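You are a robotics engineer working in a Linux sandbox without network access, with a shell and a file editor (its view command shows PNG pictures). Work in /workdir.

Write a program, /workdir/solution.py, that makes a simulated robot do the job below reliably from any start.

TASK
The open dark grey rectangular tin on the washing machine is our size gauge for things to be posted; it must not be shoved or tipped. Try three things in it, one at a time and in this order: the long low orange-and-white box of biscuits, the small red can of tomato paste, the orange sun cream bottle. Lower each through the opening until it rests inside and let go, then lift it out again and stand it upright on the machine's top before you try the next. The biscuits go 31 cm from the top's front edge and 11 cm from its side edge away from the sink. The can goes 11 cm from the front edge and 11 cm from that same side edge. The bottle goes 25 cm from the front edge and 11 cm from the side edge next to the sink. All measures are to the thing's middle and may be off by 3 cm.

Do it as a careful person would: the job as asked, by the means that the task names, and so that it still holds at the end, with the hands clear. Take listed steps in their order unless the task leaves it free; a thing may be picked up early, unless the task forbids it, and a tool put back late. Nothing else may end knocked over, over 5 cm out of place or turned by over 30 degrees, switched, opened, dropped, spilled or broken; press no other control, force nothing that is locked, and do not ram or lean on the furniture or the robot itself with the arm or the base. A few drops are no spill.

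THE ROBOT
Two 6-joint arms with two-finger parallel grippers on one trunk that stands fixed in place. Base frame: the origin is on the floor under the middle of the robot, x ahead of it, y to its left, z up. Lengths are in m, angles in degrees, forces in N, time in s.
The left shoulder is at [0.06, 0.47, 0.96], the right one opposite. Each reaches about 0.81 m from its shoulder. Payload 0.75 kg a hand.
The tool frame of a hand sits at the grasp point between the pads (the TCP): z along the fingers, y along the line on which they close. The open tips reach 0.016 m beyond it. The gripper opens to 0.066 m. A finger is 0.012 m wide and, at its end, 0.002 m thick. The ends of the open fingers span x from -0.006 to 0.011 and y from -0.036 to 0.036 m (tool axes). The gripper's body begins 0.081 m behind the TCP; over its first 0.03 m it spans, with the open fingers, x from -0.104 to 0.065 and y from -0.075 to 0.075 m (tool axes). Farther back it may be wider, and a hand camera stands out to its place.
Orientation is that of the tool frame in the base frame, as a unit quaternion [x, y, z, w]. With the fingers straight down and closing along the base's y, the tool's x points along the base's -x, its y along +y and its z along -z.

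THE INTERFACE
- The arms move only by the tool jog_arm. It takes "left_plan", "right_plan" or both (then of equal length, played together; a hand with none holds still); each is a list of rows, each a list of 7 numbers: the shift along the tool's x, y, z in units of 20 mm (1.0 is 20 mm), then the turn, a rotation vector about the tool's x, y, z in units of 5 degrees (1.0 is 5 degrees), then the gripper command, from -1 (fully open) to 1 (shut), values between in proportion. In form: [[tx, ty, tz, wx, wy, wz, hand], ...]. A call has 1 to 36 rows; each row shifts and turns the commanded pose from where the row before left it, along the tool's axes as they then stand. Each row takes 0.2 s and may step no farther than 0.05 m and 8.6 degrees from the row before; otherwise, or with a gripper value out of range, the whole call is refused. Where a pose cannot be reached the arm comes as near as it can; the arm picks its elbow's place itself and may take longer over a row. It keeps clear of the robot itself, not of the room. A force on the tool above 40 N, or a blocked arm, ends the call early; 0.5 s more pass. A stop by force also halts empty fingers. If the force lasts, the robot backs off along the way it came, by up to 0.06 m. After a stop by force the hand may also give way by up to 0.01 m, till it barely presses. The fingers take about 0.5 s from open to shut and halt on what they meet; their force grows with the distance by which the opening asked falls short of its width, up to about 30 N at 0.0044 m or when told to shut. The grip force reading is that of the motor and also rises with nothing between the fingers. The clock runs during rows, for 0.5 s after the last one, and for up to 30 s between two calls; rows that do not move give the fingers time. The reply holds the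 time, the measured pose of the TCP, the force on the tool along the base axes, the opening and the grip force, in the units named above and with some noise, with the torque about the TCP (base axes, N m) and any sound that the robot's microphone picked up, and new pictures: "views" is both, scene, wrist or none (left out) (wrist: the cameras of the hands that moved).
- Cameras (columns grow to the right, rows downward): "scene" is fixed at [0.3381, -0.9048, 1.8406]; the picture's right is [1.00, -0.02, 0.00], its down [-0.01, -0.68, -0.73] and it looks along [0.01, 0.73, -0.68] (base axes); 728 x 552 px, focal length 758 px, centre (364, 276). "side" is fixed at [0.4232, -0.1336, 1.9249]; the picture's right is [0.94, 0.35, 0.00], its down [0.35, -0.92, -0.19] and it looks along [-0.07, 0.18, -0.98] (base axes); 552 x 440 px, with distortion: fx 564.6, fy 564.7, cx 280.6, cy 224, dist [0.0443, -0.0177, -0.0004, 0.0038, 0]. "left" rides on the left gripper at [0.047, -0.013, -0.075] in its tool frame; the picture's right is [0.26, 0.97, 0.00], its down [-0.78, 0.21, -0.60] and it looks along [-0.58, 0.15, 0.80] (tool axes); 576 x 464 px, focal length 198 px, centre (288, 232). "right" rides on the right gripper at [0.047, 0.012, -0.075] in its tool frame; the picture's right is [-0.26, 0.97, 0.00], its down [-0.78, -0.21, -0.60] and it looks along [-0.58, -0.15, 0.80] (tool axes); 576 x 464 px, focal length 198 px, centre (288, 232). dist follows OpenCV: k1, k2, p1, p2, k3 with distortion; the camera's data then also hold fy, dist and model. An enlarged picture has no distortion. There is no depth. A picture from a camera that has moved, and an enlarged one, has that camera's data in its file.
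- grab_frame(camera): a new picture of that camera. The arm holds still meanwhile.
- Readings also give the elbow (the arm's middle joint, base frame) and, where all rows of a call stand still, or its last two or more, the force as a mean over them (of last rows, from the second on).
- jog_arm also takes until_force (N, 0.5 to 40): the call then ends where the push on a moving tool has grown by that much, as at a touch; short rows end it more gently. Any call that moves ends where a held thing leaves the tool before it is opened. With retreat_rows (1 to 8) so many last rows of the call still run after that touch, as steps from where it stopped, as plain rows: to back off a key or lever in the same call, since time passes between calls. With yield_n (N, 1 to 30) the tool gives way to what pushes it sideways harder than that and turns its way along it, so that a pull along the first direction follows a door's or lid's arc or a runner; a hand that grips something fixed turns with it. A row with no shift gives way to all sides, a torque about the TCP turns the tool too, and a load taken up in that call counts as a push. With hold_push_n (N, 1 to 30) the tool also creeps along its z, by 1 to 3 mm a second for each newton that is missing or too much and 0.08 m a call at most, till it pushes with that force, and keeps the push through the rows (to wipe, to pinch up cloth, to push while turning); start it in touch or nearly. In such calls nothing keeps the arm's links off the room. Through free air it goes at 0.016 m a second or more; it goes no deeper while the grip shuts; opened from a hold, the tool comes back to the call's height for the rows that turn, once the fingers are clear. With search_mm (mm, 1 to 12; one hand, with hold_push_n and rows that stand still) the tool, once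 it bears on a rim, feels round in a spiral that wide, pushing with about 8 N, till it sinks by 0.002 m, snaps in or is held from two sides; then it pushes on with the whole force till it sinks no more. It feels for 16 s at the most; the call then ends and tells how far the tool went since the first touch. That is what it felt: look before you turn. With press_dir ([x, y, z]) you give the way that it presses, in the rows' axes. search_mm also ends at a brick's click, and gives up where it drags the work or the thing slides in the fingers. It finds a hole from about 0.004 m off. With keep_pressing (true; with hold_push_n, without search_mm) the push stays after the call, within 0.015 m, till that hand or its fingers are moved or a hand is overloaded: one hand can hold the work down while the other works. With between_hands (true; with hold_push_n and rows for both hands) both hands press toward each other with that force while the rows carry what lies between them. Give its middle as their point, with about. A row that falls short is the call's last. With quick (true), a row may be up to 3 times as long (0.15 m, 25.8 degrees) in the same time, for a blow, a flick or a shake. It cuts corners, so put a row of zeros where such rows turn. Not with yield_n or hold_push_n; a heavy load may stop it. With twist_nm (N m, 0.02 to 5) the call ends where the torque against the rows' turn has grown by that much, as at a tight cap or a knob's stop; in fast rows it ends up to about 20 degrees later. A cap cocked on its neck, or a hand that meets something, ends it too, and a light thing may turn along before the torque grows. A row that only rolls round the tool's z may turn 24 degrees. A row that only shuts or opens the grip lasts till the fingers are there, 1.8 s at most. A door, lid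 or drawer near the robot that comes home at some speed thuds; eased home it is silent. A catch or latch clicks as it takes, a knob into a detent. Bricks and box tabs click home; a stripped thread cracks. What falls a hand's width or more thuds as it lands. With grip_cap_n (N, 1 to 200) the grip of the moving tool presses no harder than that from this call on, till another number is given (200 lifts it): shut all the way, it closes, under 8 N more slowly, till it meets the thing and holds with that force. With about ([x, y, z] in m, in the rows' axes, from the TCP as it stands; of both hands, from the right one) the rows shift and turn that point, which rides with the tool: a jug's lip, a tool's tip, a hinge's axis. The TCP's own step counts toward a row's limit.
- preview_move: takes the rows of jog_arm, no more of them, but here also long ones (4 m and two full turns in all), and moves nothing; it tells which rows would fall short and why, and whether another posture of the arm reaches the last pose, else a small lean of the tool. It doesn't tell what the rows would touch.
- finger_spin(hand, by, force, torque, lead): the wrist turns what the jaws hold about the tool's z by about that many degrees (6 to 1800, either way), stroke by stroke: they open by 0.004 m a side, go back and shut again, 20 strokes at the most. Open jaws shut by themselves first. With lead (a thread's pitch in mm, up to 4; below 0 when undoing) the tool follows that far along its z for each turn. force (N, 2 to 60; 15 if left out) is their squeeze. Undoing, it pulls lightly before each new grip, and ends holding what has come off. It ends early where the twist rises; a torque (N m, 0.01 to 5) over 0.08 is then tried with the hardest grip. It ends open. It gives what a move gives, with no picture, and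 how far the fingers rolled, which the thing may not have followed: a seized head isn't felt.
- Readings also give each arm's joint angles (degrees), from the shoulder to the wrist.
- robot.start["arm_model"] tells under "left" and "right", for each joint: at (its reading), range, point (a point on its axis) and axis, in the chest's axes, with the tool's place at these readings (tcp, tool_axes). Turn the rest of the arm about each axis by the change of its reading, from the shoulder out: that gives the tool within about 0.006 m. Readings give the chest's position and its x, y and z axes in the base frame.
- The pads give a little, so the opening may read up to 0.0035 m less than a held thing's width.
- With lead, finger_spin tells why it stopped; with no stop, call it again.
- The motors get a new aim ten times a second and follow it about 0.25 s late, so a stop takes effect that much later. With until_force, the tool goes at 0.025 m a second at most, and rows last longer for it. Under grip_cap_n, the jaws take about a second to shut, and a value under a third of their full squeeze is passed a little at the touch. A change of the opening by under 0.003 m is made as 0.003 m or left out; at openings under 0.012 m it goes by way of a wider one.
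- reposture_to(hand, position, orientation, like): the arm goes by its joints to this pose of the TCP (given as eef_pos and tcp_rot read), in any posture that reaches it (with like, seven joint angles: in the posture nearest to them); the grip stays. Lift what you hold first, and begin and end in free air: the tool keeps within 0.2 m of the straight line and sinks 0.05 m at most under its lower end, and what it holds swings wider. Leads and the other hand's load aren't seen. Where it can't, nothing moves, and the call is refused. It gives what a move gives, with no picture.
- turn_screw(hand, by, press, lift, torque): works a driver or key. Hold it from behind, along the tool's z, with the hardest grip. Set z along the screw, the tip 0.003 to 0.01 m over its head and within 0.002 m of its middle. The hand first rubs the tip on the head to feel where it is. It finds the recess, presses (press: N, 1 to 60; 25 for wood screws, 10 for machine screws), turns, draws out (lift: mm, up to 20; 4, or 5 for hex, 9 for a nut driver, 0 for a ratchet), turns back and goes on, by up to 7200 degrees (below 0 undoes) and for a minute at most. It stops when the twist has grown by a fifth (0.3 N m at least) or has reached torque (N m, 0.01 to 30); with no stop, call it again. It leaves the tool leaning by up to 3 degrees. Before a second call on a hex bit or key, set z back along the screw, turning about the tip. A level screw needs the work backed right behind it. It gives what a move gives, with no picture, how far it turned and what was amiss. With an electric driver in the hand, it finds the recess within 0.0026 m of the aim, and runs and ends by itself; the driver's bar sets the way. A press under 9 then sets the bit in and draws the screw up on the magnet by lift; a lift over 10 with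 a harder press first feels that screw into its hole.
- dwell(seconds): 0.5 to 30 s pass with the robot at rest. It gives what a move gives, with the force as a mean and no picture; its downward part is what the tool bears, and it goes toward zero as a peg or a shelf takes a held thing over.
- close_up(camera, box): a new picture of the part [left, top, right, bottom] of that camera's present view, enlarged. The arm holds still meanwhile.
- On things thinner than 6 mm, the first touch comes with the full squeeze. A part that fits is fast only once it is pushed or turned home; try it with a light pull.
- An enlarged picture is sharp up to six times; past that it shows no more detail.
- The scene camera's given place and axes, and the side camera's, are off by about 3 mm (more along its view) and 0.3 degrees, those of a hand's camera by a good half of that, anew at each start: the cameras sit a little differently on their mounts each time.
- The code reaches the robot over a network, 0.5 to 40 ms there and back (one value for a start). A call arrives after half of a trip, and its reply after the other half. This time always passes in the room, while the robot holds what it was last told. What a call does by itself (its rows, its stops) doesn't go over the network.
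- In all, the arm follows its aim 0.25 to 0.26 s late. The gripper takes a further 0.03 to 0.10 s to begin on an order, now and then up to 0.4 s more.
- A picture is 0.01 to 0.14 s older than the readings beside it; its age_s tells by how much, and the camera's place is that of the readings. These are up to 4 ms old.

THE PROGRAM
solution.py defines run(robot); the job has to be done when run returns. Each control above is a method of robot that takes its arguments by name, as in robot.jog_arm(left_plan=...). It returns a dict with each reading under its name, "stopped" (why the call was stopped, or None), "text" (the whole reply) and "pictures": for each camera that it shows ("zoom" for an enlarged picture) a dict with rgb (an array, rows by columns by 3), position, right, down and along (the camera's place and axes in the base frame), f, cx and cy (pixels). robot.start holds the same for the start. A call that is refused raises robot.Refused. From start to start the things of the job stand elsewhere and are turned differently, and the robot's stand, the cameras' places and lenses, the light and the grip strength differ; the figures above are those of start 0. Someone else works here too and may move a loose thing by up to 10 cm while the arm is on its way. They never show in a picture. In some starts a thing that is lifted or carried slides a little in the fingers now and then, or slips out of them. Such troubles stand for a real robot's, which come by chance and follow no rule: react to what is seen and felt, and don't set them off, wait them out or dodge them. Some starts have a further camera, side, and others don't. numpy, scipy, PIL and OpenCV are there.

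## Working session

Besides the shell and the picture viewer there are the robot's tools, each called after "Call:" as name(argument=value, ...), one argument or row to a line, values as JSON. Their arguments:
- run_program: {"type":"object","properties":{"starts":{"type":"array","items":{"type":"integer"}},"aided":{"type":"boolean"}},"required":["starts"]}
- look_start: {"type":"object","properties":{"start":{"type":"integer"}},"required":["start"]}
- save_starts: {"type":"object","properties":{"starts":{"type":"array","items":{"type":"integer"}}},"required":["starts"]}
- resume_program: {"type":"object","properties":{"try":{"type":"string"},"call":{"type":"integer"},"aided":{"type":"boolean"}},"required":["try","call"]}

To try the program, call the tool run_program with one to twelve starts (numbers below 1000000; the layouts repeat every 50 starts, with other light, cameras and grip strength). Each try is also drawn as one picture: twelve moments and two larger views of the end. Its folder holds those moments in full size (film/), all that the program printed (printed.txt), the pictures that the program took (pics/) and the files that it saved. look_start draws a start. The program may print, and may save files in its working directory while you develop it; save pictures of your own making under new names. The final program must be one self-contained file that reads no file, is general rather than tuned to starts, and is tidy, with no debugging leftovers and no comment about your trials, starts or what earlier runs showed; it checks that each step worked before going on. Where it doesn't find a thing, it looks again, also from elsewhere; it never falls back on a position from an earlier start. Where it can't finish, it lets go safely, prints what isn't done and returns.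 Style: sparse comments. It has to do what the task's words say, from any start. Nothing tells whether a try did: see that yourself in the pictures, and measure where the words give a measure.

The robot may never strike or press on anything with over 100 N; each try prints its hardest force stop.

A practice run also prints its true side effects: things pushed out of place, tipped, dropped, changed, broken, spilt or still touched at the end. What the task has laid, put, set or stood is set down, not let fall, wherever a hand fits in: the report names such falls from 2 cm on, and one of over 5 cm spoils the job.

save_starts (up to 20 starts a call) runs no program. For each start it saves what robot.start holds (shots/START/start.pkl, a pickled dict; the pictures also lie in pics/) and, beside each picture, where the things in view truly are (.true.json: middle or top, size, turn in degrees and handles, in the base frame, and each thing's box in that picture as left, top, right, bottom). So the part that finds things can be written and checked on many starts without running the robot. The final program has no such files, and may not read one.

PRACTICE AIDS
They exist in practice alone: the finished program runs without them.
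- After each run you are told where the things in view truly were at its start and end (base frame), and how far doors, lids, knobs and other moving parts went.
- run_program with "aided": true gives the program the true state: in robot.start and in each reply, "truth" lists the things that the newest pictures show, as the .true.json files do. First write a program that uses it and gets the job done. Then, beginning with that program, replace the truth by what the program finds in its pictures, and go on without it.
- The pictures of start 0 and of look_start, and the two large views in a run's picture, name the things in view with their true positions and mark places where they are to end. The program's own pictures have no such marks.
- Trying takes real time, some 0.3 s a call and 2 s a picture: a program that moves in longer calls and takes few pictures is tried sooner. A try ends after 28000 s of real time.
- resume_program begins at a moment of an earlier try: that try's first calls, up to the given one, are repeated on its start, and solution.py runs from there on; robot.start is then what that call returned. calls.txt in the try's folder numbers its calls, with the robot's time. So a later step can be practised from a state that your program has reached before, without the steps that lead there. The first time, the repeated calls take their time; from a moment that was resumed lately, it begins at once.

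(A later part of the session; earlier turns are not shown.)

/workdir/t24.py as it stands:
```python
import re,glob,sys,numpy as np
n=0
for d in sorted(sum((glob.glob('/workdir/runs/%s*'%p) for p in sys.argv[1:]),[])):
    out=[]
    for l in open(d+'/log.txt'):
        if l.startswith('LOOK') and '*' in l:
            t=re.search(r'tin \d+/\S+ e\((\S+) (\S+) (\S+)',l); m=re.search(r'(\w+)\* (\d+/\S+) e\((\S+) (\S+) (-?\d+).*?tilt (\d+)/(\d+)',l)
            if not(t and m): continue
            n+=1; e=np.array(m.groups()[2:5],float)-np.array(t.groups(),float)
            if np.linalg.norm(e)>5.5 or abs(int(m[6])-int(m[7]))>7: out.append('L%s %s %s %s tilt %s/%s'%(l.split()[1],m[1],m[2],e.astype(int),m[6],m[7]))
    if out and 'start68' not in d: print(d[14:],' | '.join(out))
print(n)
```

Call:
run_program(
  starts=[68,69,119,115,85,86,83,61],
  aided=true,
)

```text
start 68: the program ran to its end; ended at 523 s after 572 calls; force stops 5, the hardest at 40 N; side effects: none; picture: runs/029_start68/film.png
truly, at the start (base frame, m): box of biscuits middle [0.421, 0.261, 0.857], turned -90.0 degrees; dark box top [0.51, -0.006, 0.824], turned -86.0 degrees; washer top top [0.554, 0.024, 0.82], turned 180.0 degrees; tin middle [0.338, -0.111, 0.855], turned 2.0 degrees; sun cream bottle middle [0.336, -0.197, 0.895], turned 173.0 degrees; biscuit tin middle [0.51, -0.006, 0.87], turned -86.0 degrees; washing machine soap drawer middle [0.373, 0.202, 0.714], slid to 0.0 (shut 0.0, open 0.15); washing machine programme dial middle [0.298, 0.009, 0.724], turned to 0.0 degrees (shut 0.0, open 315.0); washing machine cold wash key middle [0.308, -0.108, 0.695], slid to -0.0 (shut 0.0, open 0.003); washing machine no-spin key middle [0.308, -0.144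, 0.695], slid to -0.0 (shut 0.0, open 0.003); washing machine start key middle [0.308, -0.18, 0.695], slid to -0.0 (shut 0.0, open 0.003); washing machine power key middle [0.308, -0.216, 0.695], slid to -0.0 (shut 0.0, open 0.003)
truly, at the end (base frame, m): box of biscuits middle [0.621, 0.203, 0.857], turned -26.0 degrees; dark box top [0.511, -0.007, 0.824], turned -86.0 degrees; washer top top [0.554, 0.024, 0.82], turned 180.0 degrees; tin middle [0.424, 0.2, 0.855], turned 113.0 degrees; sun cream bottle middle [0.565, -0.159, 0.895], turned -164.0 degrees
truly, parts that move: washing machine soap drawer slides from 0 (shut) to 150 (open) mm: 0 at the start, 0 to 0 on the way, 0 at the end; washing machine programme dial turns from 0 (shut) to 315 (open) degrees: 0 at the start, 0 to 0 on the way, 0 at the end; washing machine cold wash key slides from 0 (shut) to 3 (open) mm: -0 at the start, -0 to -0 on the way, -0 at the end; washing machine no-spin key slides from 0 (shut) to 3 (open) mm: -0 at the start, -0 to -0 on the way, -0 at the end; washing machine start key slides from 0 (shut) to 3 (open) mm: -0 at the start, -0 to -0 on the way, -0 at the end; washing machine power key slides from 0 (shut) to 3 (open) mm: -0 at the start, -0 to -0 on the way, -0 at the end; washer water valve turns from 0 (shut) to 90 (open) degrees: 90 at the start, 90 to 90 on the way, 90 at the end; drinking water tap lever turns from 0 (shut) to 80 (open) degrees: 0 at the start, 0 to 0 on the way, 0 at the end
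Starting afresh with the can: things stand otherwise than planned for.
All three were tried in the tin and stand at their places.

start 69: the program ran to its end; ended at 869 s after 903 calls; force stops 12, the hardest at 40 N; side effects: none; picture: runs/029_start69/film.png
truly, at the start (base frame, m): box of biscuits middle [0.372, 0.156, 0.857], turned -90.0 degrees; dark box top [0.552, -0.016, 0.824], turned -170.0 degrees; washer top top [0.504, 0.024, 0.82], turned 180.0 degrees; tin middle [0.538, -0.204, 0.855], turned 12.0 degrees; sun cream bottle middle [0.356, -0.177, 0.895], turned -61.0 degrees; biscuit tin middle [0.552, -0.016, 0.87], turned -170.0 degrees; washing machine programme dial middle [0.248, 0.009, 0.724], turned to 0.0 degrees (shut 0.0, open 315.0); washing machine soap drawer middle [0.323, 0.202, 0.714], slid to 0.0 (shut 0.0, open 0.15); washing machine cold wash key middle [0.258, -0.108, 0.695], slid to -0.0 (shut 0.0, open 0.003); washing machine no-spin key middle [0.258, -0.144, 0.695], slid to -0.0 (shut 0.0, open 0.003); washing machine start key middle [0.258, -0.18, 0.695], slid to -0.0 (shut 0.0, open 0.003); washing machine power key middle [0.258, -0.216, 0.695], slid to -0.0 (shut 0.0, open 0.003)
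truly, at the end (base frame, m): box of biscuits middle [0.572, 0.207, 0.857], turned -27.0 degrees; dark box top [0.552, -0.016, 0.824], turned -170.0 degrees; washer top top [0.504, 0.024, 0.82], turned 180.0 degrees; tin middle [0.376, 0.204, 0.855], turned 124.0 degrees; sun cream bottle middle [0.511, -0.15, 0.895], turned -65.0 degrees
truly, parts that move: washing machine programme dial turns from 0 (shut) to 315 (open) degrees: 0 at the start, 0 to 0 on the way, 0 at the end; washing machine soap drawer slides from 0 (shut) to 150 (open) mm: 0 at the start, 0 to 0 on the way, 0 at the end; washing machine cold wash key slides from 0 (shut) to 3 (open) mm: -0 at the start, -0 to -0 on the way, -0 at the end; washing machine no-spin key slides from 0 (shut) to 3 (open) mm: -0 at the start, -0 to -0 on the way, -0 at the end; washing machine start key slides from 0 (shut) to 3 (open) mm: -0 at the start, -0 to -0 on the way, -0 at the end; washing machine power key slides from 0 (shut) to 3 (open) mm: -0 at the start, -0 to -0 on the way, -0 at the end; drinking water tap lever turns from 0 (shut) to 80 (open) degrees: 0 at the start, 0 to 0 on the way, 0 at the end; washer water valve turns from 0 (shut) to 90 (open) degrees: 90 at the start, 90 to 90 on the way, 90 at the end
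The biscuits lies badly in the fingers and is stood aside for a new grasp.
The biscuits lies badly in the fingers and is stood aside for a new grasp.
Starting afresh with the bottle: the bottle slipped out of the fingers.
All three were tried in the tin and stand at their places.

start 119: the program ran to its end; ended at 709 s after 722 calls; force stops 21, the hardest at 40 N; side effects: none; picture: runs/029_start119/film.png
truly, at the start (base frame, m): box of biscuits middle [0.372, 0.156, 0.857], turned -90.0 degrees; dark box top [0.552, -0.016, 0.824], turned -170.0 degrees; washer top top [0.504, 0.024, 0.82], turned -180.0 degrees; tin middle [0.538, -0.204, 0.855], turned 12.0 degrees; sun cream bottle middle [0.356, -0.177, 0.895], turned -61.0 degrees; biscuit tin middle [0.552, -0.016, 0.87], turned -170.0 degrees; washing machine programme dial middle [0.248, 0.01, 0.724], turned to 0.0 degrees (shut 0.0, open 315.0); washing machine soap drawer middle [0.323, 0.202, 0.714], slid to 0.0 (shut 0.0, open 0.15); washing machine cold wash key middle [0.258, -0.107, 0.695], slid to -0.0 (shut 0.0, open 0.003); washing machine no-spin key middle [0.258, -0.144, 0.695], slid to -0.0 (shut 0.0, open 0.003); washing machine start key middle [0.258, -0.179, 0.695], slid to -0.0 (shut 0.0, open 0.003); washing machine power key middle [0.258, -0.216, 0.695], slid to -0.0 (shut 0.0, open 0.003)
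truly, at the end (base frame, m): box of biscuits middle [0.572, 0.203, 0.857], turned -31.0 degrees; dark box top [0.55, -0.017, 0.824], turned -169.0 degrees; washer top top [0.504, 0.024, 0.82], turned -180.0 degrees; tin middle [0.374, 0.205, 0.855], turned 170.0 degrees; sun cream bottle middle [0.512, -0.155, 0.895], turned -82.0 degrees
truly, parts that move: washing machine programme dial turns from 0 (shut) to 315 (open) degrees: 0 at the start, 0 to 0 on the way, 0 at the end; washing machine soap drawer slides from 0 (shut) to 150 (open) mm: 0 at the start, 0 to 0 on the way, 0 at the end; washing machine cold wash key slides from 0 (shut) to 3 (open) mm: -0 at the start, -0 to -0 on the way, -0 at the end; washing machine no-spin key slides from 0 (shut) to 3 (open) mm: -0 at the start, -0 to -0 on the way, -0 at the end; washing machine start key slides from 0 (shut) to 3 (open) mm: -0 at the start, -0 to -0 on the way, -0 at the end; washing machine power key slides from 0 (shut) to 3 (open) mm: -0 at the start, -0 to -0 on the way, -0 at the end; drinking water tap lever turns from 0 (shut) to 80 (open) degrees: 0 at the start, 0 to 0 on the way, 0 at the end
Starting afresh with the biscuits: things stand otherwise than planned for.
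Trying again: the right arm was stopped on its way.
Starting afresh with the can: the right hand met something 0.003 m early.
All three were tried in the tin and stand at their places.

start 115: the program ran to its end; ended at 772 s after 696 calls; force stops 15, the hardest at 40 N; side effects: none; picture: runs/029_start115/film.png
truly, at the start (base frame, m): box of biscuits middle [0.474, 0.309, 0.857], turned -90.0 degrees; dark box top [0.526, 0.05, 0.824], turned 26.0 degrees; washer top top [0.504, 0.074, 0.82], turned 180.0 degrees; tin middle [0.506, -0.174, 0.855], turned -14.0 degrees; sun cream bottle middle [0.39, -0.174, 0.895], turned -92.0 degrees; biscuit tin middle [0.526, 0.05, 0.87], turned 26.0 degrees; washing machine programme dial middle [0.248, 0.059, 0.724], turned to 0.0 degrees (shut 0.0, open 315.0); washing machine cold wash key middle [0.258, -0.058, 0.695], slid to -0.0 (shut 0.0, open 0.003); washing machine no-spin key middle [0.258, -0.094, 0.695], slid to -0.0 (shut 0.0, open 0.003); washing machine soap drawer middle [0.323, 0.252, 0.714], slid to 0.0 (shut 0.0, open 0.15)
truly, at the end (base frame, m): box of biscuits middle [0.572, 0.255, 0.857], turned -16.0 degrees; dark box top [0.526, 0.05, 0.824], turned 26.0 degrees; washer top top [0.504, 0.074, 0.82], turned 180.0 degrees; tin middle [0.375, 0.253, 0.855], turned 169.0 degrees; sun cream bottle middle [0.513, -0.104, 0.895], turned -17.0 degrees
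truly, parts that move: washing machine programme dial turns from 0 (shut) to 315 (open) degrees: 0 at the start, 0 to 0 on the way, 0 at the end; washing machine cold wash key slides from 0 (shut) to 3 (open) mm: -0 at the start, -0 to -0 on the way, -0 at the end; washing machine no-spin key slides from 0 (shut) to 3 (open) mm: -0 at the start, -0 to -0 on the way, -0 at the end; washing machine soap drawer slides from 0 (shut) to 150 (open) mm: 0 at the start, 0 to 0 on the way, 0 at the end; drinking water tap lever turns from 0 (shut) to 80 (open) degrees: 0 at the start, 0 to 0 on the way, 0 at the end; washer water valve turns from 0 (shut) to 90 (open) degrees: 90 at the start, 90 to 90 on the way, 90 at the end
Starting afresh with the biscuits: things stand otherwise than planned for.
The biscuits lies badly in the fingers and is stood aside for a new grasp.
Starting afresh with the bottle: things stand otherwise than planned for.
All three were tried in the tin and stand at their places.

start 85: the program ran to its end; ended at 649 s after 695 calls; force stops 0; side effects: none; picture: runs/029_start85/film.png
truly, at the start (base frame, m): box of biscuits middle [0.479, 0.198, 0.857], turned -90.0 degrees; dark box top [0.44, -0.053, 0.824], turned -179.0 degrees; washer top top [0.504, 0.024, 0.82], turned 180.0 degrees; tin middle [0.585, -0.117, 0.855], turned -79.0 degrees; sun cream bottle middle [0.296, -0.151, 0.895], turned 9.0 degrees; biscuit tin middle [0.44, -0.053, 0.87], turned -179.0 degrees; washing machine programme dial middle [0.248, 0.009, 0.724], turned to 0.0 degrees (shut 0.0, open 315.0); washing machine no-spin key middle [0.258, -0.144, 0.695], slid to -0.0 (shut 0.0, open 0.003); washing machine cold wash key middle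 [0.258, -0.108, 0.695], slid to -0.0 (shut 0.0, open 0.003); washing machine soap drawer middle [0.323, 0.202, 0.714], slid to 0.0 (shut 0.0, open 0.15); washing machine start key middle [0.258, -0.18, 0.695], slid to -0.0 (shut 0.0, open 0.003); washing machine power key middle [0.258, -0.216, 0.695], slid to -0.0 (shut 0.0, open 0.003)
truly, at the end (base frame, m): box of biscuits middle [0.572, 0.207, 0.857], turned -38.0 degrees; dark box top [0.44, -0.053, 0.824], turned -179.0 degrees; washer top top [0.504, 0.024, 0.82], turned 180.0 degrees; tin middle [0.373, 0.206, 0.855], turned -130.0 degrees; sun cream bottle middle [0.511, -0.157, 0.895], turned 33.0 degrees
truly, parts that move: washing machine programme dial turns from 0 (shut) to 315 (open) degrees: 0 at the start, 0 to 0 on the way, 0 at the end; washing machine no-spin key slides from 0 (shut) to 3 (open) mm: -0 at the start, -0 to -0 on the way, -0 at the end; washing machine cold wash key slides from 0 (shut) to 3 (open) mm: -0 at the start, -0 to -0 on the way, -0 at the end; washing machine soap drawer slides from 0 (shut) to 150 (open) mm: 0 at the start, 0 to 0 on the way, 0 at the end; washing machine start key slides from 0 (shut) to 3 (open) mm: -0 at the start, -0 to -0 on the way, -0 at the end; washing machine power key slides from 0 (shut) to 3 (open) mm: -0 at the start, -0 to -0 on the way, -0 at the end; drinking water tap lever turns from 0 (shut) to 80 (open) degrees: 0 at the start, 0 to 0 on the way, 0 at the end; washer water valve turns from 0 (shut) to 90 (open) degrees: 90 at the start, 90 to 90 on the way, 90 at the end
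All three were tried in the tin and stand at their places.

start 86: the program ran to its end; ended at 448 s after 504 calls; force stops 5, the hardest at 40 N; side effects: none; picture: runs/029_start86/film.png
truly, at the start (base frame, m): box of biscuits middle [0.318, 0.144, 0.857], turned -90.0 degrees; dark box top [0.469, 0.026, 0.824], turned -153.0 degrees; washer top top [0.504, 0.024, 0.82], turned 180.0 degrees; tin middle [0.293, -0.122, 0.855], turned -168.0 degrees; sun cream bottle middle [0.301, -0.201, 0.895], turned -20.0 degrees; biscuit tin middle [0.469, 0.026, 0.87], turned -153.0 degrees; washing machine programme dial middle [0.248, 0.009, 0.724], turned to 0.0 degrees (shut 0.0, open 315.0); washing machine cold wash key middle [0.258, -0.108, 0.695], slid to -0.0 (shut 0.0, open 0.003); washing machine no-spin key middle [0.258, -0.144, 0.695], slid to -0.0 (shut 0.0, open 0.003); washing machine start key middle [0.258, -0.18, 0.695], slid to -0.0 (shut 0.0, open 0.003); washing machine power key middle [0.258, -0.216, 0.695], slid to -0.0 (shut 0.0, open 0.003); washing machine soap drawer middle [0.323, 0.202, 0.714], slid to 0.0 (shut 0.0, open 0.15)
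truly, at the end (base frame, m): box of biscuits middle [0.574, 0.205, 0.857], turned -13.0 degrees; dark box top [0.469, 0.026, 0.824], turned -153.0 degrees; washer top top [0.504, 0.024, 0.82], turned 180.0 degrees; tin middle [0.374, 0.205, 0.855], turned -141.0 degrees; sun cream bottle middle [0.514, -0.15, 0.895], turned -9.0 degrees
truly, parts that move: washing machine programme dial turns from 0 (shut) to 315 (open) degrees: 0 at the start, 0 to 0 on the way, 0 at the end; washing machine cold wash key slides from 0 (shut) to 3 (open) mm: -0 at the start, -0 to -0 on the way, -0 at the end; washing machine no-spin key slides from 0 (shut) to 3 (open) mm: -0 at the start, -0 to -0 on the way, -0 at the end; washing machine start key slides from 0 (shut) to 3 (open) mm: -0 at the start, -0 to -0 on the way, -0 at the end; washing machine power key slides from 0 (shut) to 3 (open) mm: -0 at the start, -0 to -0 on the way, -0 at the end; washing machine soap drawer slides from 0 (shut) to 150 (open) mm: 0 at the start, 0 to 0 on the way, 0 at the end; washer water valve turns from 0 (shut) to 90 (open) degrees: 90 at the start, 90 to 90 on the way, 90 at the end; drinking water tap lever turns from 0 (shut) to 80 (open) degrees: 0 at the start, 0 to 0 on the way, 0 at the end
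All three were tried in the tin and stand at their places.

start 83: the program ran to its end; ended at 539 s after 593 calls; force stops 10, the hardest at 40 N; side effects: none; picture: runs/029_start83/film.png
truly, at the start (base frame, m): box of biscuits middle [0.372, 0.218, 0.857], turned -90.0 degrees; dark box top [0.51, -0.013, 0.824], turned 167.0 degrees; washer top top [0.554, 0.024, 0.82], turned 180.0 degrees; tin middle [0.452, -0.168, 0.855], turned -5.0 degrees; sun cream bottle middle [0.345, -0.214, 0.895], turned -162.0 degrees; biscuit tin middle [0.51, -0.013, 0.87], turned 167.0 degrees; washing machine soap drawer middle [0.373, 0.202, 0.714], slid to 0.0 (shut 0.0, open 0.15); washing machine programme dial middle [0.298, 0.009, 0.724], turned to 0.0 degrees (shut 0.0, open 315.0); washing machine no-spin key middle [0.308, -0.144, 0.695], slid to -0.0 (shut 0.0, open 0.003); washing machine cold wash key middle [0.308, -0.108, 0.695], slid to -0.0 (shut 0.0, open 0.003); washing machine start key middle [0.308, -0.18, 0.695], slid to -0.0 (shut 0.0, open 0.003); washing machine power key middle [0.308, -0.216, 0.695], slid to -0.0 (shut 0.0, open 0.003)
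truly, at the end (base frame, m): box of biscuits middle [0.623, 0.202, 0.857], turned -24.0 degrees; dark box top [0.511, -0.014, 0.824], turned 167.0 degrees; washer top top [0.554, 0.024, 0.82], turned 180.0 degrees; tin middle [0.425, 0.201, 0.855], turned -137.0 degrees; sun cream bottle middle [0.567, -0.157, 0.895], turned -127.0 degrees
truly, parts that move: washing machine soap drawer slides from 0 (shut) to 150 (open) mm: 0 at the start, 0 to 0 on the way, 0 at the end; washing machine programme dial turns from 0 (shut) to 315 (open) degrees: 0 at the start, 0 to 0 on the way, 0 at the end; washing machine no-spin key slides from 0 (shut) to 3 (open) mm: -0 at the start, -0 to -0 on the way, -0 at the end; washing machine cold wash key slides from 0 (shut) to 3 (open) mm: -0 at the start, -0 to -0 on the way, -0 at the end; washing machine start key slides from 0 (shut) to 3 (open) mm: -0 at the start, -0 to -0 on the way, -0 at the end; washing machine power key slides from 0 (shut) to 3 (open) mm: -0 at the start, -0 to -0 on the way, -0 at the end; drinking water tap lever turns from 0 (shut) to 80 (open) degrees: 0 at the start, 0 to 0 on the way, 0 at the end; washer water valve turns from 0 (shut) to 90 (open) degrees: 90 at the start, 90 to 90 on the way, 90 at the end
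Starting afresh with the can: things stand otherwise than planned for.
All three were tried in the tin and stand at their places.

start 61: the program ran to its end; ended at 550 s after 543 calls; force stops 0; side effects: none; picture: runs/029_start61/film.png
truly, at the start (base frame, m): box of biscuits middle [0.373, 0.317, 0.857], turned -90.0 degrees; dark box top [0.465, 0.0, 0.824], turned 4.0 degrees; washer top top [0.504, 0.074, 0.82], turned 180.0 degrees; tin middle [0.54, -0.186, 0.855], turned 12.0 degrees; sun cream bottle middle [0.311, -0.18, 0.895], turned 172.0 degrees; biscuit tin middle [0.465, 0.0, 0.87], turned 4.0 degrees; washing machine programme dial middle [0.248, 0.059, 0.724], turned to 0.0 degrees (shut 0.0, open 315.0); washing machine no-spin key middle [0.258, -0.094, 0.695], slid to -0.0 (shut 0.0, open 0.003); washing machine cold wash key middle [0.258, -0.058, 0.695], slid to -0.0 (shut 0.0, open 0.003); washing machine start key middle [0.258, -0.13, 0.695], slid to -0.0 (shut 0.0, open 0.003); washing machine soap drawer middle [0.323, 0.252, 0.714], slid to 0.0 (shut 0.0, open 0.15); washing machine power key middle [0.258, -0.166, 0.695], slid to -0.0 (shut 0.0, open 0.003)
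truly, at the end (base frame, m): box of biscuits middle [0.575, 0.258, 0.857], turned -19.0 degrees; dark box top [0.465, -0.001, 0.824], turned 4.0 degrees; washer top top [0.504, 0.074, 0.82], turned 180.0 degrees; tin middle [0.374, 0.258, 0.855], turned -136.0 degrees; sun cream bottle middle [0.512, -0.105, 0.895], turned -67.0 degrees
truly, parts that move: washing machine programme dial turns from 0 (shut) to 315 (open) degrees: 0 at the start, 0 to 0 on the way, 0 at the end; washing machine no-spin key slides from 0 (shut) to 3 (open) mm: -0 at the start, -0 to -0 on the way, -0 at the end; washing machine cold wash key slides from 0 (shut) to 3 (open) mm: -0 at the start, -0 to -0 on the way, -0 at the end; washing machine start key slides from 0 (shut) to 3 (open) mm: -0 at the start, -0 to -0 on the way, -0 at the end; washing machine soap drawer slides from 0 (shut) to 150 (open) mm: 0 at the start, 0 to 0 on the way, 0 at the end; washing machine power key slides from 0 (shut) to 3 (open) mm: -0 at the start, -0 to -0 on the way, -0 at the end; drinking water tap lever turns from 0 (shut) to 80 (open) degrees: 0 at the start, 0 to 0 on the way, 0 at the end
Starting afresh with the biscuits: things stand otherwise than planned for.
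All three were tried in the tin and stand at their places.
```

```bash
cd /workdir && python3 summ.py 029; python3 t24.py 029; for s in 69 115 119; do echo "--- $s"; grep -h "PLAN\|ADAPT\|SAY" runs/029_start$s/log.txt | cut -c1-90 | head -24; done
```

```text
== 029_start115 stops 15 lean err [2.6 1.9 1.6] xy 2.6 bis>tL37 bis>tL37 bis>tL38 bis>gL28 can>hR4 can>tL6 can>gL6 bot>tR6 bot>tR15 bot>gR5
SAY c25 Starting afresh with the biscuits: things stand otherwise than planned for. (look 3)
SAY c56 The biscuits lies badly in the fingers and is stood aside for a new grasp. (look 7)
SAY c516 Starting afresh with the bottle: things stand otherwise than planned for. (look 61)
== 029_start119 stops 20 lean err [3.2 2.8 2.3] xy 3.4 bis>hL2 bis>tR26 bis>hR28 bis>gL1 can>tR28 can>hR32 can>hR33 can>gL0 bot>tR4 bot>gR4
SAY c30 Starting afresh with the biscuits: things stand otherwise than planned for. (look 4)
SAY c69 Trying again: the right arm was stopped on its way. (look 8)
SAY c408 Starting afresh with the can: the right hand met something 0.003 m early. (look 46)
   tin moved by look 47: ([0.55, -0.018, 0.87], -169.0)
== 029_start61 stops 0 lean err [3.7 3.7 2.7] xy 5.5 bis>tL20 bis>tL20 bis>gL20 can>tR8 can>gL5 bot>tR4 bot>gR4
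SAY c32 Starting afresh with the biscuits: things stand otherwise than planned for. (look 4)
== 029_start68 stops 5 lean err [2.3 1.8 1.8] xy 3.5 bis>tL24 bis>gL24 can>tR13 can>hR10 can>gL1 can>gL1 bot>tR4 bot>gR4
SAY c343 Starting afresh with the can: things stand otherwise than planned for. (look 42)
== 029_start69 stops 11 lean err [1.8 1.7 1.3] xy 3.6 bis>hL2 bis>tR26 bis>tR28 bis>tR27 bis>hR29 bis>gL1 can>tR29 can>hR40 can>gL0 bot>tR4 bot>tR4 bot>gR4
SAY c118 The biscuits lies badly in the fingers and is stood aside for a new grasp. (look 15)
SAY c190 The biscuits lies badly in the fingers and is stood aside for a new grasp. (look 24)
SAY c727 Starting afresh with the bottle: the bottle slipped out of the fingers. (look 87)
== 029_start83 stops 10 lean err [3.3 3.1 2.3] xy 5.6 bis>tL26 bis>gL26 can>tR9 can>hR10 can>gL1 can>gL1 bot>tR4 bot>gR4
SAY c357 Starting afresh with the can: things stand otherwise than planned for. (look 43)
== 029_start85 stops 0 lean err [3.7 3.5 3. ] xy 6.6 bis>hL7 bis>tR21 bis>hR24 bis>gL1 can>tR11 can>hR4 can>gL1 bot>tR3 bot>gR4
== 029_start86 stops 5 lean err [3.6 3.  3. ] xy 4.7 bis>tL22 bis>gL19 can>tL8 can>gL3 bot>tR4 bot>gR4
029_start61 L47 bot 3/0.71 [ 3 -4  9] tilt 37/0
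337
--- 69
PLAN c16 t40 biscuits halfway left cost 2.2 roll 1 pitch 10 depth 21
ADAPT biscuits halfway 2.2>1.4 [-143.5  -45.9]
PLAN c78 t98 biscuits tin right cost 26.3 roll 1 pitch 24 depth 16
ADAPT biscuits tin 26.3>20.8 [0.1 1.5]
ADAPT biscuits tin 20.8>1267.4 [0.  9.5]
SAY c118 The biscuits lies badly in the fingers and is stood aside for a new grasp.
ADAPT biscuits halfway 1267.4>1.9 [-143.5  -20.4]
ADAPT biscuits halfway 1.9>2.5 [-143.5  -47.6]
PLAN c157 t190 biscuits tin right cost 28.2 roll -2 pitch 24 depth 15
ADAPT biscuits tin 28.2>1618.6 [ 2.3 22.3]
SAY c190 The biscuits lies badly in the fingers and is stood aside for a new grasp.
ADAPT biscuits halfway 1618.6>1.9 [-143.5  -17.2]
PLAN c221 t238 biscuits tin right cost 26.8 roll -0 pitch 25 depth 15
ADAPT biscuits tin 26.8>20.2 [0.5 0.9]
PLAN c307 t305 biscuits halfway right cost 28.7 roll -0 pitch 24 depth 15
ADAPT biscuits halfway 28.7>1.7 [-143.5   17.4]
PLAN c396 t381 biscuits goal left cost 0.7 roll 0 pitch 9 depth 22
ADAPT biscuits goal 0.7>0.3 [-0.1  0.1]
PLAN c465 t446 can tin right cost 29.4 roll 2 pitch 32 depth 15
ADAPT can tin 29.4>24.2 [ 9.  21.5]
PLAN c546 t522 can halfway right cost 40.0 roll -1 pitch 31 depth 19
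ADAPT can halfway 40.0>0.2 [-186.5   18. ]
PLAN c627 t588 can goal left cost 0.5 roll 0 pitch 1 depth 23
ADAPT can goal 0.5>0.3 [-0.1 -0.2]
--- 115
PLAN c17 t47 biscuits tin left cost 37.3 roll 0 pitch 19 depth 18
SAY c25 Starting afresh with the biscuits: things stand otherwise than planned for.
PLAN c25 t72 biscuits tin left cost 36.8 roll 1 pitch 19 depth 18
ADAPT biscuits tin 36.8>81.5 [-2.4 -3.4]
SAY c56 The biscuits lies badly in the fingers and is stood aside for a new grasp.
ADAPT biscuits halfway 81.5>0.2 [-31.3 172.7]
PLAN c86 t119 biscuits tin left cost 37.6 roll -1 pitch 21 depth 16
ADAPT biscuits tin 37.6>43.8 [ 0.6 -8.2]
PLAN c173 t189 biscuits goal left cost 27.8 roll -8 pitch 20 depth 14
ADAPT biscuits goal 27.8>0.1 [-0.   0.1]
PLAN c252 t258 can halfway right cost 4.5 roll -2 pitch 8 depth 20
ADAPT can halfway 4.5>0.7 [-176.4  -25.2]
ADAPT can halfway 0.7>0.4 [-186.5  -34.3]
PLAN c341 t365 can tin left cost 5.7 roll 0 pitch 12 depth 18
ADAPT can tin 5.7>4.3 [-9.   3.3]
PLAN c430 t480 can goal left cost 6.0 roll -0 pitch 13 depth 18
ADAPT can goal 6.0>0.2 [-0.1 -0.1]
PLAN c509 t577 bottle tin right cost 5.5 roll 0 pitch 36 depth 53
SAY c516 Starting afresh with the bottle: things stand otherwise than planned for.
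PLAN c516 t595 bottle tin right cost 15.4 roll 0 pitch 28 depth 51
ADAPT bottle tin 15.4>2.7 [-19.3   4.1]
PLAN c601 t672 bottle goal right cost 4.6 roll -0 pitch 36 depth 54
ADAPT bottle goal 4.6>0.6 [-0.1 -0.4]
ADAPT bottle goal 0.6>0.6 [0.  0.5]
--- 119
PLAN c16 t41 biscuits halfway left cost 2.0 roll 0 pitch 2 depth 22
SAY c30 Starting afresh with the biscuits: things stand otherwise than planned for.
PLAN c30 t63 biscuits tin right cost 25.7 roll 1 pitch 24 depth 16
ADAPT biscuits tin 25.7>21.0 [-0.3  1.3]
SAY c69 Trying again: the right arm was stopped on its way.
ADAPT biscuits tin 21.0>20.9 [-0.2  1.3]
PLAN c136 t169 biscuits halfway right cost 27.9 roll -0 pitch 24 depth 16
ADAPT biscuits halfway 27.9>1.6 [-143.5   69.2]
PLAN c228 t245 biscuits goal left cost 0.7 roll 0 pitch 8 depth 22
ADAPT biscuits goal 0.7>0.3 [-0.2  0.2]
PLAN c297 t314 can tin right cost 28.3 roll 2 pitch 21 depth 14
ADAPT can tin 28.3>31.4 [-24.7   3.3]
PLAN c379 t395 can halfway right cost 31.8 roll -3 pitch 20 depth 13
SAY c408 Starting afresh with the can: the right hand met something 0.003 m early.
PLAN c413 t421 can halfway right cost 32.9 roll 2 pitch 21 depth 17
ADAPT can halfway 32.9>0.2 [-186.5   20. ]
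PLAN c489 t484 can goal left cost 0.5 roll 0 pitch -1 depth 22
ADAPT can goal 0.5>0.2 [-0.1  0. ]
PLAN c551 t536 bottle tin right cost 4.2 roll 1 pitch 30 depth 51
ADAPT bottle tin 4.2>1.7 [-7.3  5.1]
PLAN c632 t622 bottle goal right cost 4.2 roll -0 pitch 34 depth 51
ADAPT bottle goal 4.2>1.0 [-0.1 -0.3]
SAY c722 All three were tried in the tin and stand at their places.
```

```bash
cd /workdir && ls && wc -l src/*.py && cat mkfinal.sh mk.sh && cat src/h_job.py
```

```text
__pycache__
all_src.py
dev.py
e1.py
e2.py
e3.py
e4.py
e5.py
e6.py
e7.py
ed.py
exp1.py
exp2.py
exp3.py
exp4_tail.py
exp5_tail.py
explib.py
fingfit.py
fingmed.npy
geo.py
geo2.py
geo3.py
lay.py
mk.sh
mkfinal.sh
mont.py
o1.txt
o2.txt
pics
rp.py
runs
sh.sh
shots
sol_dev_010.py
sol_dev_014.py
solution.py
src
src_012
src_016
src_021
src_027
src_028
start0
summ.py
t1.py
t10.py
t11.py
t12.py
t13.py
t14.py
t15.py
t16.py
t17.py
t18.py
t19.py
t2.py
t20.py
t21.py
t22.py
t23.py
t24.py
t25.py
t26.py
t3.py
t4.py
t5.py
t6.py
t7.py
t8.py
t9.py
tail.py
v
x1_tail.py
x2_tail.py
x3_tail.py
x4_tail.py
x5_tail.py
  117 src/a_head.py
   46 src/b2_kin.py
  108 src/b_shapes.py
  104 src/c_vision.py
  266 src/d_world.py
   76 src/d_z_room.py
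  118 src/e_find.py
  279 src/f_plan.py
  210 src/g_arm.py
  302 src/h_job.py
 1626 total
#!/bin/bash
cd /workdir; cat src/*.py | grep -v '# DEV$' > solution.py; python3 -m py_compile solution.py && echo final ok
#!/bin/bash
cd /workdir; cat src/*.py tail.py > solution.py; python3 -m py_compile solution.py && echo ok
# ---------------------------------------------------------------- the job

SQUEEZE = {"biscuits": 16, "can": 200, "bottle": 200}
NECK = {"biscuits": 0, "can": 0, "bottle": 0.039}  # how far a narrow top stands above the body
AHEAD = frame((0.5, 0, TOP_Z))  # the area to search while the top isn't found


class Job:
    def __init__(self, robot):
        self.robot, self.world = robot, World(robot.start)
        self.arms = {hand: Arm(robot, self.world, hand) for hand in HANDS}
        self.fixed = [camera for camera in ("scene", "side") if camera in robot.start["pictures"]]
        self.seen_at = {hand: self.world.pose(hand) for hand in HANDS}
        self.tried, self.surveyed = set(), False

    # ------------------------------------------------------------ looking

    def window(self, camera):
        """The part of a fixed camera's picture that shows the top and what stands on it."""
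        picture = self.robot.start["pictures"][camera]
        corners = apply(self.world.pose("top"), block((-TOP_DEPTH / 2 - 0.03, -TOP_WIDTH / 2 - 0.03, -0.02),
                                                      (TOP_DEPTH / 2 + 0.03, TOP_WIDTH / 2 + 0.03, 0.12)))
        local = (corners - picture["position"]) @ np.column_stack([picture[key] for key in ("right", "down", "along")])
        uv = picture["f"] * local[:, :2] / local[:, 2:] + (picture["cx"], picture["cy"])
        size = picture["rgb"].shape[1::-1]
        return np.clip([uv.min(0), uv.max(0)], 0, size).astype(int).ravel().tolist()

    def views(self, hand):
        reply, pictures = self.robot.dwell(seconds=0.5), {}
        for arm in self.arms.values():
            arm.note(reply)
            arm.check_hold()
        for camera in self.fixed + [hand] * bool(hand):
            if camera in self.fixed and "top" in self.world.base:
                pictures[camera] = self.robot.close_up(camera=camera, box=self.window(camera))["pictures"]["zoom"]
            else:
                pictures[camera] = self.robot.grab_frame(camera=camera)["pictures"][camera]
        return [self.world.view(camera, picture, reply) for camera, picture in pictures.items()]

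    def look(self, hand=None):
        """Brings the world up to date from the fixed cameras and one hand's camera."""
        world, views = self.world, self.views(hand)
        for side in HANDS:
            moved = min(np.linalg.norm(gap(world.pose(side), self.seen_at[side]) * (1, 1, 1, 0.2, 0.2, 0.2)), 0.3)
            world.loosen(side, spread(1.5, 1.5, 1.5, 0.4, 0.4, 0.4) * np.sqrt(moved / 0.15))
            self.seen_at[side] = world.pose(side)
        for name in world.things():
            if name != "top":
                world.loosen(name, spread(1.5, 1.5, 1.5, 2, 2, 2) if world.holder[name]
                             else resting_doubt(name, world.pose(name), 1, 0.7))
        update(world, views)

    def park(self):
        for arm in self.arms.values():
            arm.park()

    def knows(self, *names):
        return all(name in self.world.base for name in ("top", "tin", *names))

    def survey(self, *names):
        """Looks with the arms out of the way, then with the hands' cameras from more and more places."""
        self.park()
        self.look()
        for x, y in (0.08, 0.14), (0.18, 0.24), (0.03, 0.06):
            for hand in HANDS:
                area = self.world.base.get("top", AHEAD)
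                place = carried(area, np.array([x - TOP_DEPTH / 2, y if hand == "left" else -y, 0.28]))
                self.arms[other_hand(hand)].park()
                self.arms[hand].travel(frame(place, DOWN))
                self.look(hand)
            if self.knows(*names):
                return
        raise Setback("not everything is to be seen", 4)

    def layout(self):
        back = inverse(self.world.pose("top"))
        return {name: back @ self.world.pose(name) for name in self.world.things() if not self.world.holder[name]}

    def changed(self, layout):
        now = self.layout()
        return now.keys() != layout.keys() or any(
            (np.abs(gap(now[name], layout[name])) > spread(12, 12, 12, 9, 9, 9)).any() for name in now)

    # ------------------------------------------------------------ handling

    def approach(self, plan, opening, heights):
        """Brings the hand down toward a plan's grasp, looking at each height that nothing has been moved."""
        arm, layout = self.arms[plan.hand], self.layout()
        self.arms[other_hand(plan.hand)].park()
        arm.open_to(opening)
        for move, height in zip(itertools.chain([arm.travel], itertools.repeat(arm.creep)), heights):
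            move(self.world.pose(plan.name) @ plan.grasp, height)
            self.check(plan.hand, layout)

    def check(self, hand, layout):
        self.look(hand)
        if self.changed(layout):
            raise Setback("things stand otherwise than planned for")

    def take(self, move):
        world, arm, name, layout = self.world, self.arms[move.hand], move.name, self.layout()
        pose, inside, narrow = world.pose(name), self.in_tin(name), move.width + PLAY
        depth = pose[2, 3] + half_height(name, pose[:3, :3]) - carried(pose @ move.grasp, PAD)[2]
        self.approach(move, narrow if inside and not upright(pose) else OPEN, (depth + 0.05, depth + 0.018))
        arm.creep(world.pose(name) @ move.grasp, depth - NECK[name] * upright(pose), 0.002)
        if inside:
            arm.open_to(narrow)
        self.check(move.hand, layout)
        arm.creep(world.pose(name) @ move.grasp, 0, 0.001)
        arm.shut(SQUEEZE[name])
        if abs(world.width[move.hand] - move.width + 0.002) > 0.006:
            raise Setback(f"the fingers didn't close on the {name}")
        world.attach(name, move.hand)
        arm.holding, arm.girth = name, move.width

    def shift(self, plan):
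        world, arm, name = self.world, self.arms[plan.hand], plan.name
        self.approach(plan, plan.width, (0.075, 0.045, 0.015))
        arm.creep(world.pose(name) @ plan.grasp, -0.004, 0.001, touch=True)
        tin = world.pose("tin")
        for _ in range(7):
            goal, astride = plan.onward(world, arm.pose()), inverse(arm.pose()) @ world.pose(name)
            if goal is None or not arm.slide(goal):
                break
            world.settle(name, arm.pose() @ astride, 6)
            world.loosen("tin", resting_doubt("tin", tin, 2, 1.5))
            self.look(plan.hand)
            if not self.in_tin(name) or np.linalg.norm(gap(world.pose("tin"), tin)[:2]) > 0.008:
                break
        arm.creep(arm.pose(), 0.06)
        self.look(plan.hand)

    def rim_height(self, arm, goal):
        """How far above goal the held thing is just clear of the tin's rim."""
        heights = np.arange(0.026, 0.16, 0.002)
        poses = arm.above(goal, heights) @ inverse(arm.pose()) @ self.world.pose(arm.holding)
        return heights[np.abs(foot(arm.holding, poses)[:, 2] - RIM - 0.011).argmin()]

    def lift(self, move, strict):
        """Lifts the held thing clear in stages. With strict, it gives up if the thing slides to the fingertips."""
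        world, arm = self.world, self.arms[move.hand]
        start = arm.pose()
        for stage in range(1 + self.in_tin(move.name)):
            arm.creep(start, self.rim_height(arm, start) if stage else 0.025)
            self.look(move.hand)
            if strict and carried(inverse(world.pose(move.name)) @ arm.pose(), PAD)[2] > move.levels[1] + 0.007:
                return False
        return True

    def bring(self, move, worst_cost):
        """Takes the held thing to just above its resting place, looking on the way down that it still fits."""
        world, arm, name = self.world, self.arms[move.hand], move.name

        def as_planned():
            self.look(move.hand)
            slid = np.abs(gap(inverse(world.pose(name)) @ arm.pose(), move.grasp)) > spread(15, 15, 15, 7, 7, 7)
            if slid.any() or self.changed(layout):
                return False
            if move.target.kind == "tin":
                move.adapt(world, (0.004, 0.004, 0))
            return True

        for _ in range(4):
            layout, heights = self.layout(), [0.025]
            move.adapt(world)
            if move.cost > worst_cost and move.target.kind in ("tin", "goal"):
                print(f"The {name} lies badly in the fingers and is stood aside for a new grasp.")
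                move.divert(world)
            if move.target.kind == "tin":
                entry = self.rim_height(arm, arm.placing(move.place(world)))
                heights = [entry, 0.055, 0.02] if name in ROUND else [entry, entry - 0.022, 0.055, 0.02]
            arm.travel(arm.placing(move.place(world)), heights[0] + SAG)
            if not as_planned():
                continue
            for height in heights:
                arm.creep(arm.placing(move.place(world)), height)
                if not as_planned():
                    arm.creep(arm.pose(), self.rim_height(arm, arm.pose()) if self.in_tin(name) else 0.025)
                    break
            else:
                return
        raise Setback(f"no steady way down for the {name}")

    def set_down(self, arm, place):
        for _ in range(2):
            arm.creep(arm.placing(place), -0.003, 0.001, touch=True)
            self.look(arm.hand)
            if arm.height(arm.placing(place)) < 0.005:
                return
        raise Setback(f"the {arm.holding} doesn't come to rest")

    def carry(self, move, strict):
        """Stands the held thing at its target or, failing that, at a free spot. Tells whether it left its place."""
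        arm, origin = self.arms[move.hand], self.world.pose(move.name)
        worst_cost = move.cost + AWKWARD / 2 if strict else HOPELESS
        for attempt in range(5):
            try:
                if not self.lift(move, strict and not attempt):
                    print(f"The {move.name} slid in the fingers and is put back for a new grasp.")
                    self.set_down(arm, origin)
                    return False
                if attempt == 2:
                    move.divert(self.world)
                self.bring(move, worst_cost)
                self.set_down(arm, move.place(self.world))
                return True
            except Setback as setback:
                if not arm.holding or attempt == 4:
                    raise
                print(f"Trying again: {setback}.")

    def let_go(self, arm):
        name = arm.holding
        self.world.settle(name, self.world.pose(name), 3)
        arm.open_to(arm.girth + 0.006 if over_tin(self.world, self.world.pose(name)[:3, 3]) else OPEN)
        self.withdraw(arm)

    def withdraw(self, arm):
        """Lifts the hand straight up till the fingers are above what stands near them."""
        world, tips = self.world, carried(arm.pose(), PAD)
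        tops = [world.pose(name)[2, 3] + half_height(name, world.pose(name)[:3, :3]) for name in world.things()
                if name != "top" and distance_to(name, carried(inverse(world.pose(name)), tips)) < 0.05]
        rise = max(tops, default=0) + 0.02 - tips[2]
        if rise > 0:
            arm.creep(arm.pose(), rise)

    def recover(self):
        """Empties the hands, lowering what they hold till it rests, and lifts them clear."""
        for arm in self.arms.values():
            if arm.holding:
                height = foot(arm.holding, self.world.pose(arm.holding))[2] - TOP_Z
                with contextlib.suppress(Setback):
                    arm.creep(frame(-height * UP) @ arm.pose(), -0.003, 0.001, touch=True)
            if arm.holding:
                self.world.forget(arm.holding)
                self.world.dropped.add(arm.holding)
            if arm.grip > 0:
                arm.open_to(self.world.width[arm.hand] + 0.012)
            with contextlib.suppress(Setback):
                self.withdraw(arm)

    # ------------------------------------------------------------ the steps

    def in_tin(self, name):
        return self.knows(name) and over_tin(self.world, self.world.pose(name)[:3, 3])

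    def done(self, name):
        return (name in self.tried - self.world.dropped and self.knows(name) and upright(self.world.pose(name))
                and np.linalg.norm(self.layout()[name][:2, 3] - GOALS[name]) < 0.024 and not self.in_tin(name))

    def gauge(self, name):
        """Tries a thing in the tin, if that is still to do, and stands it at its place. Tells whether it got done."""
        world, detour_cost, shifts, patience = self.world, 3, 0, 12
        for step in range(24):
            if patience <= 0:
                break
            try:
                if not self.knows(name) or not self.surveyed:
                    self.survey(name)
                    self.surveyed = True
                if self.done(name):
                    break
                plan = plan_step(world, Target("goal" if name in self.tried else "tin", name), detour_cost, shifts < 4)
                if plan.cost > HOPELESS:
                    self.surveyed = False
                    raise Setback(f"no safe way to take the {name}", 4)
                if isinstance(plan, Shift):
                    shifts += 1
                    self.shift(plan)
                    continue
                self.take(plan)
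                moved = self.carry(plan, strict=step < 10)
                self.let_go(self.arms[plan.hand])
                self.look(plan.hand)
                if plan.target.kind == "tin" and self.in_tin(name):
                    self.tried.add(name)
                if moved:
                    detour_cost, shifts = 25 if plan.target.kind == "halfway" else 3, 0
            except (Setback, self.robot.Refused, np.linalg.LinAlgError) as setback:
                print(f"Starting afresh with the {name}: {setback}.")
                patience -= getattr(setback, "weight", 3)
                self.recover()
        return self.done(name)


def run(robot):
    job = Job(robot)
    for _ in range(3):
        if not all(job.gauge(name) for name in GOALS):
            break
        with contextlib.suppress(Setback):
            job.park()
            job.look()
        if all(job.done(name) for name in GOALS):
            print("All three were tried in the tin and stand at their places.")
            return
    with contextlib.suppress(Setback):
        job.park()
    for name in GOALS:
        if not job.done(name):
            print(f"Not done: standing the {name} at its place." if name in job.tried
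                  else f"Not done: trying the {name} in the tin and standing it at its place.")
```

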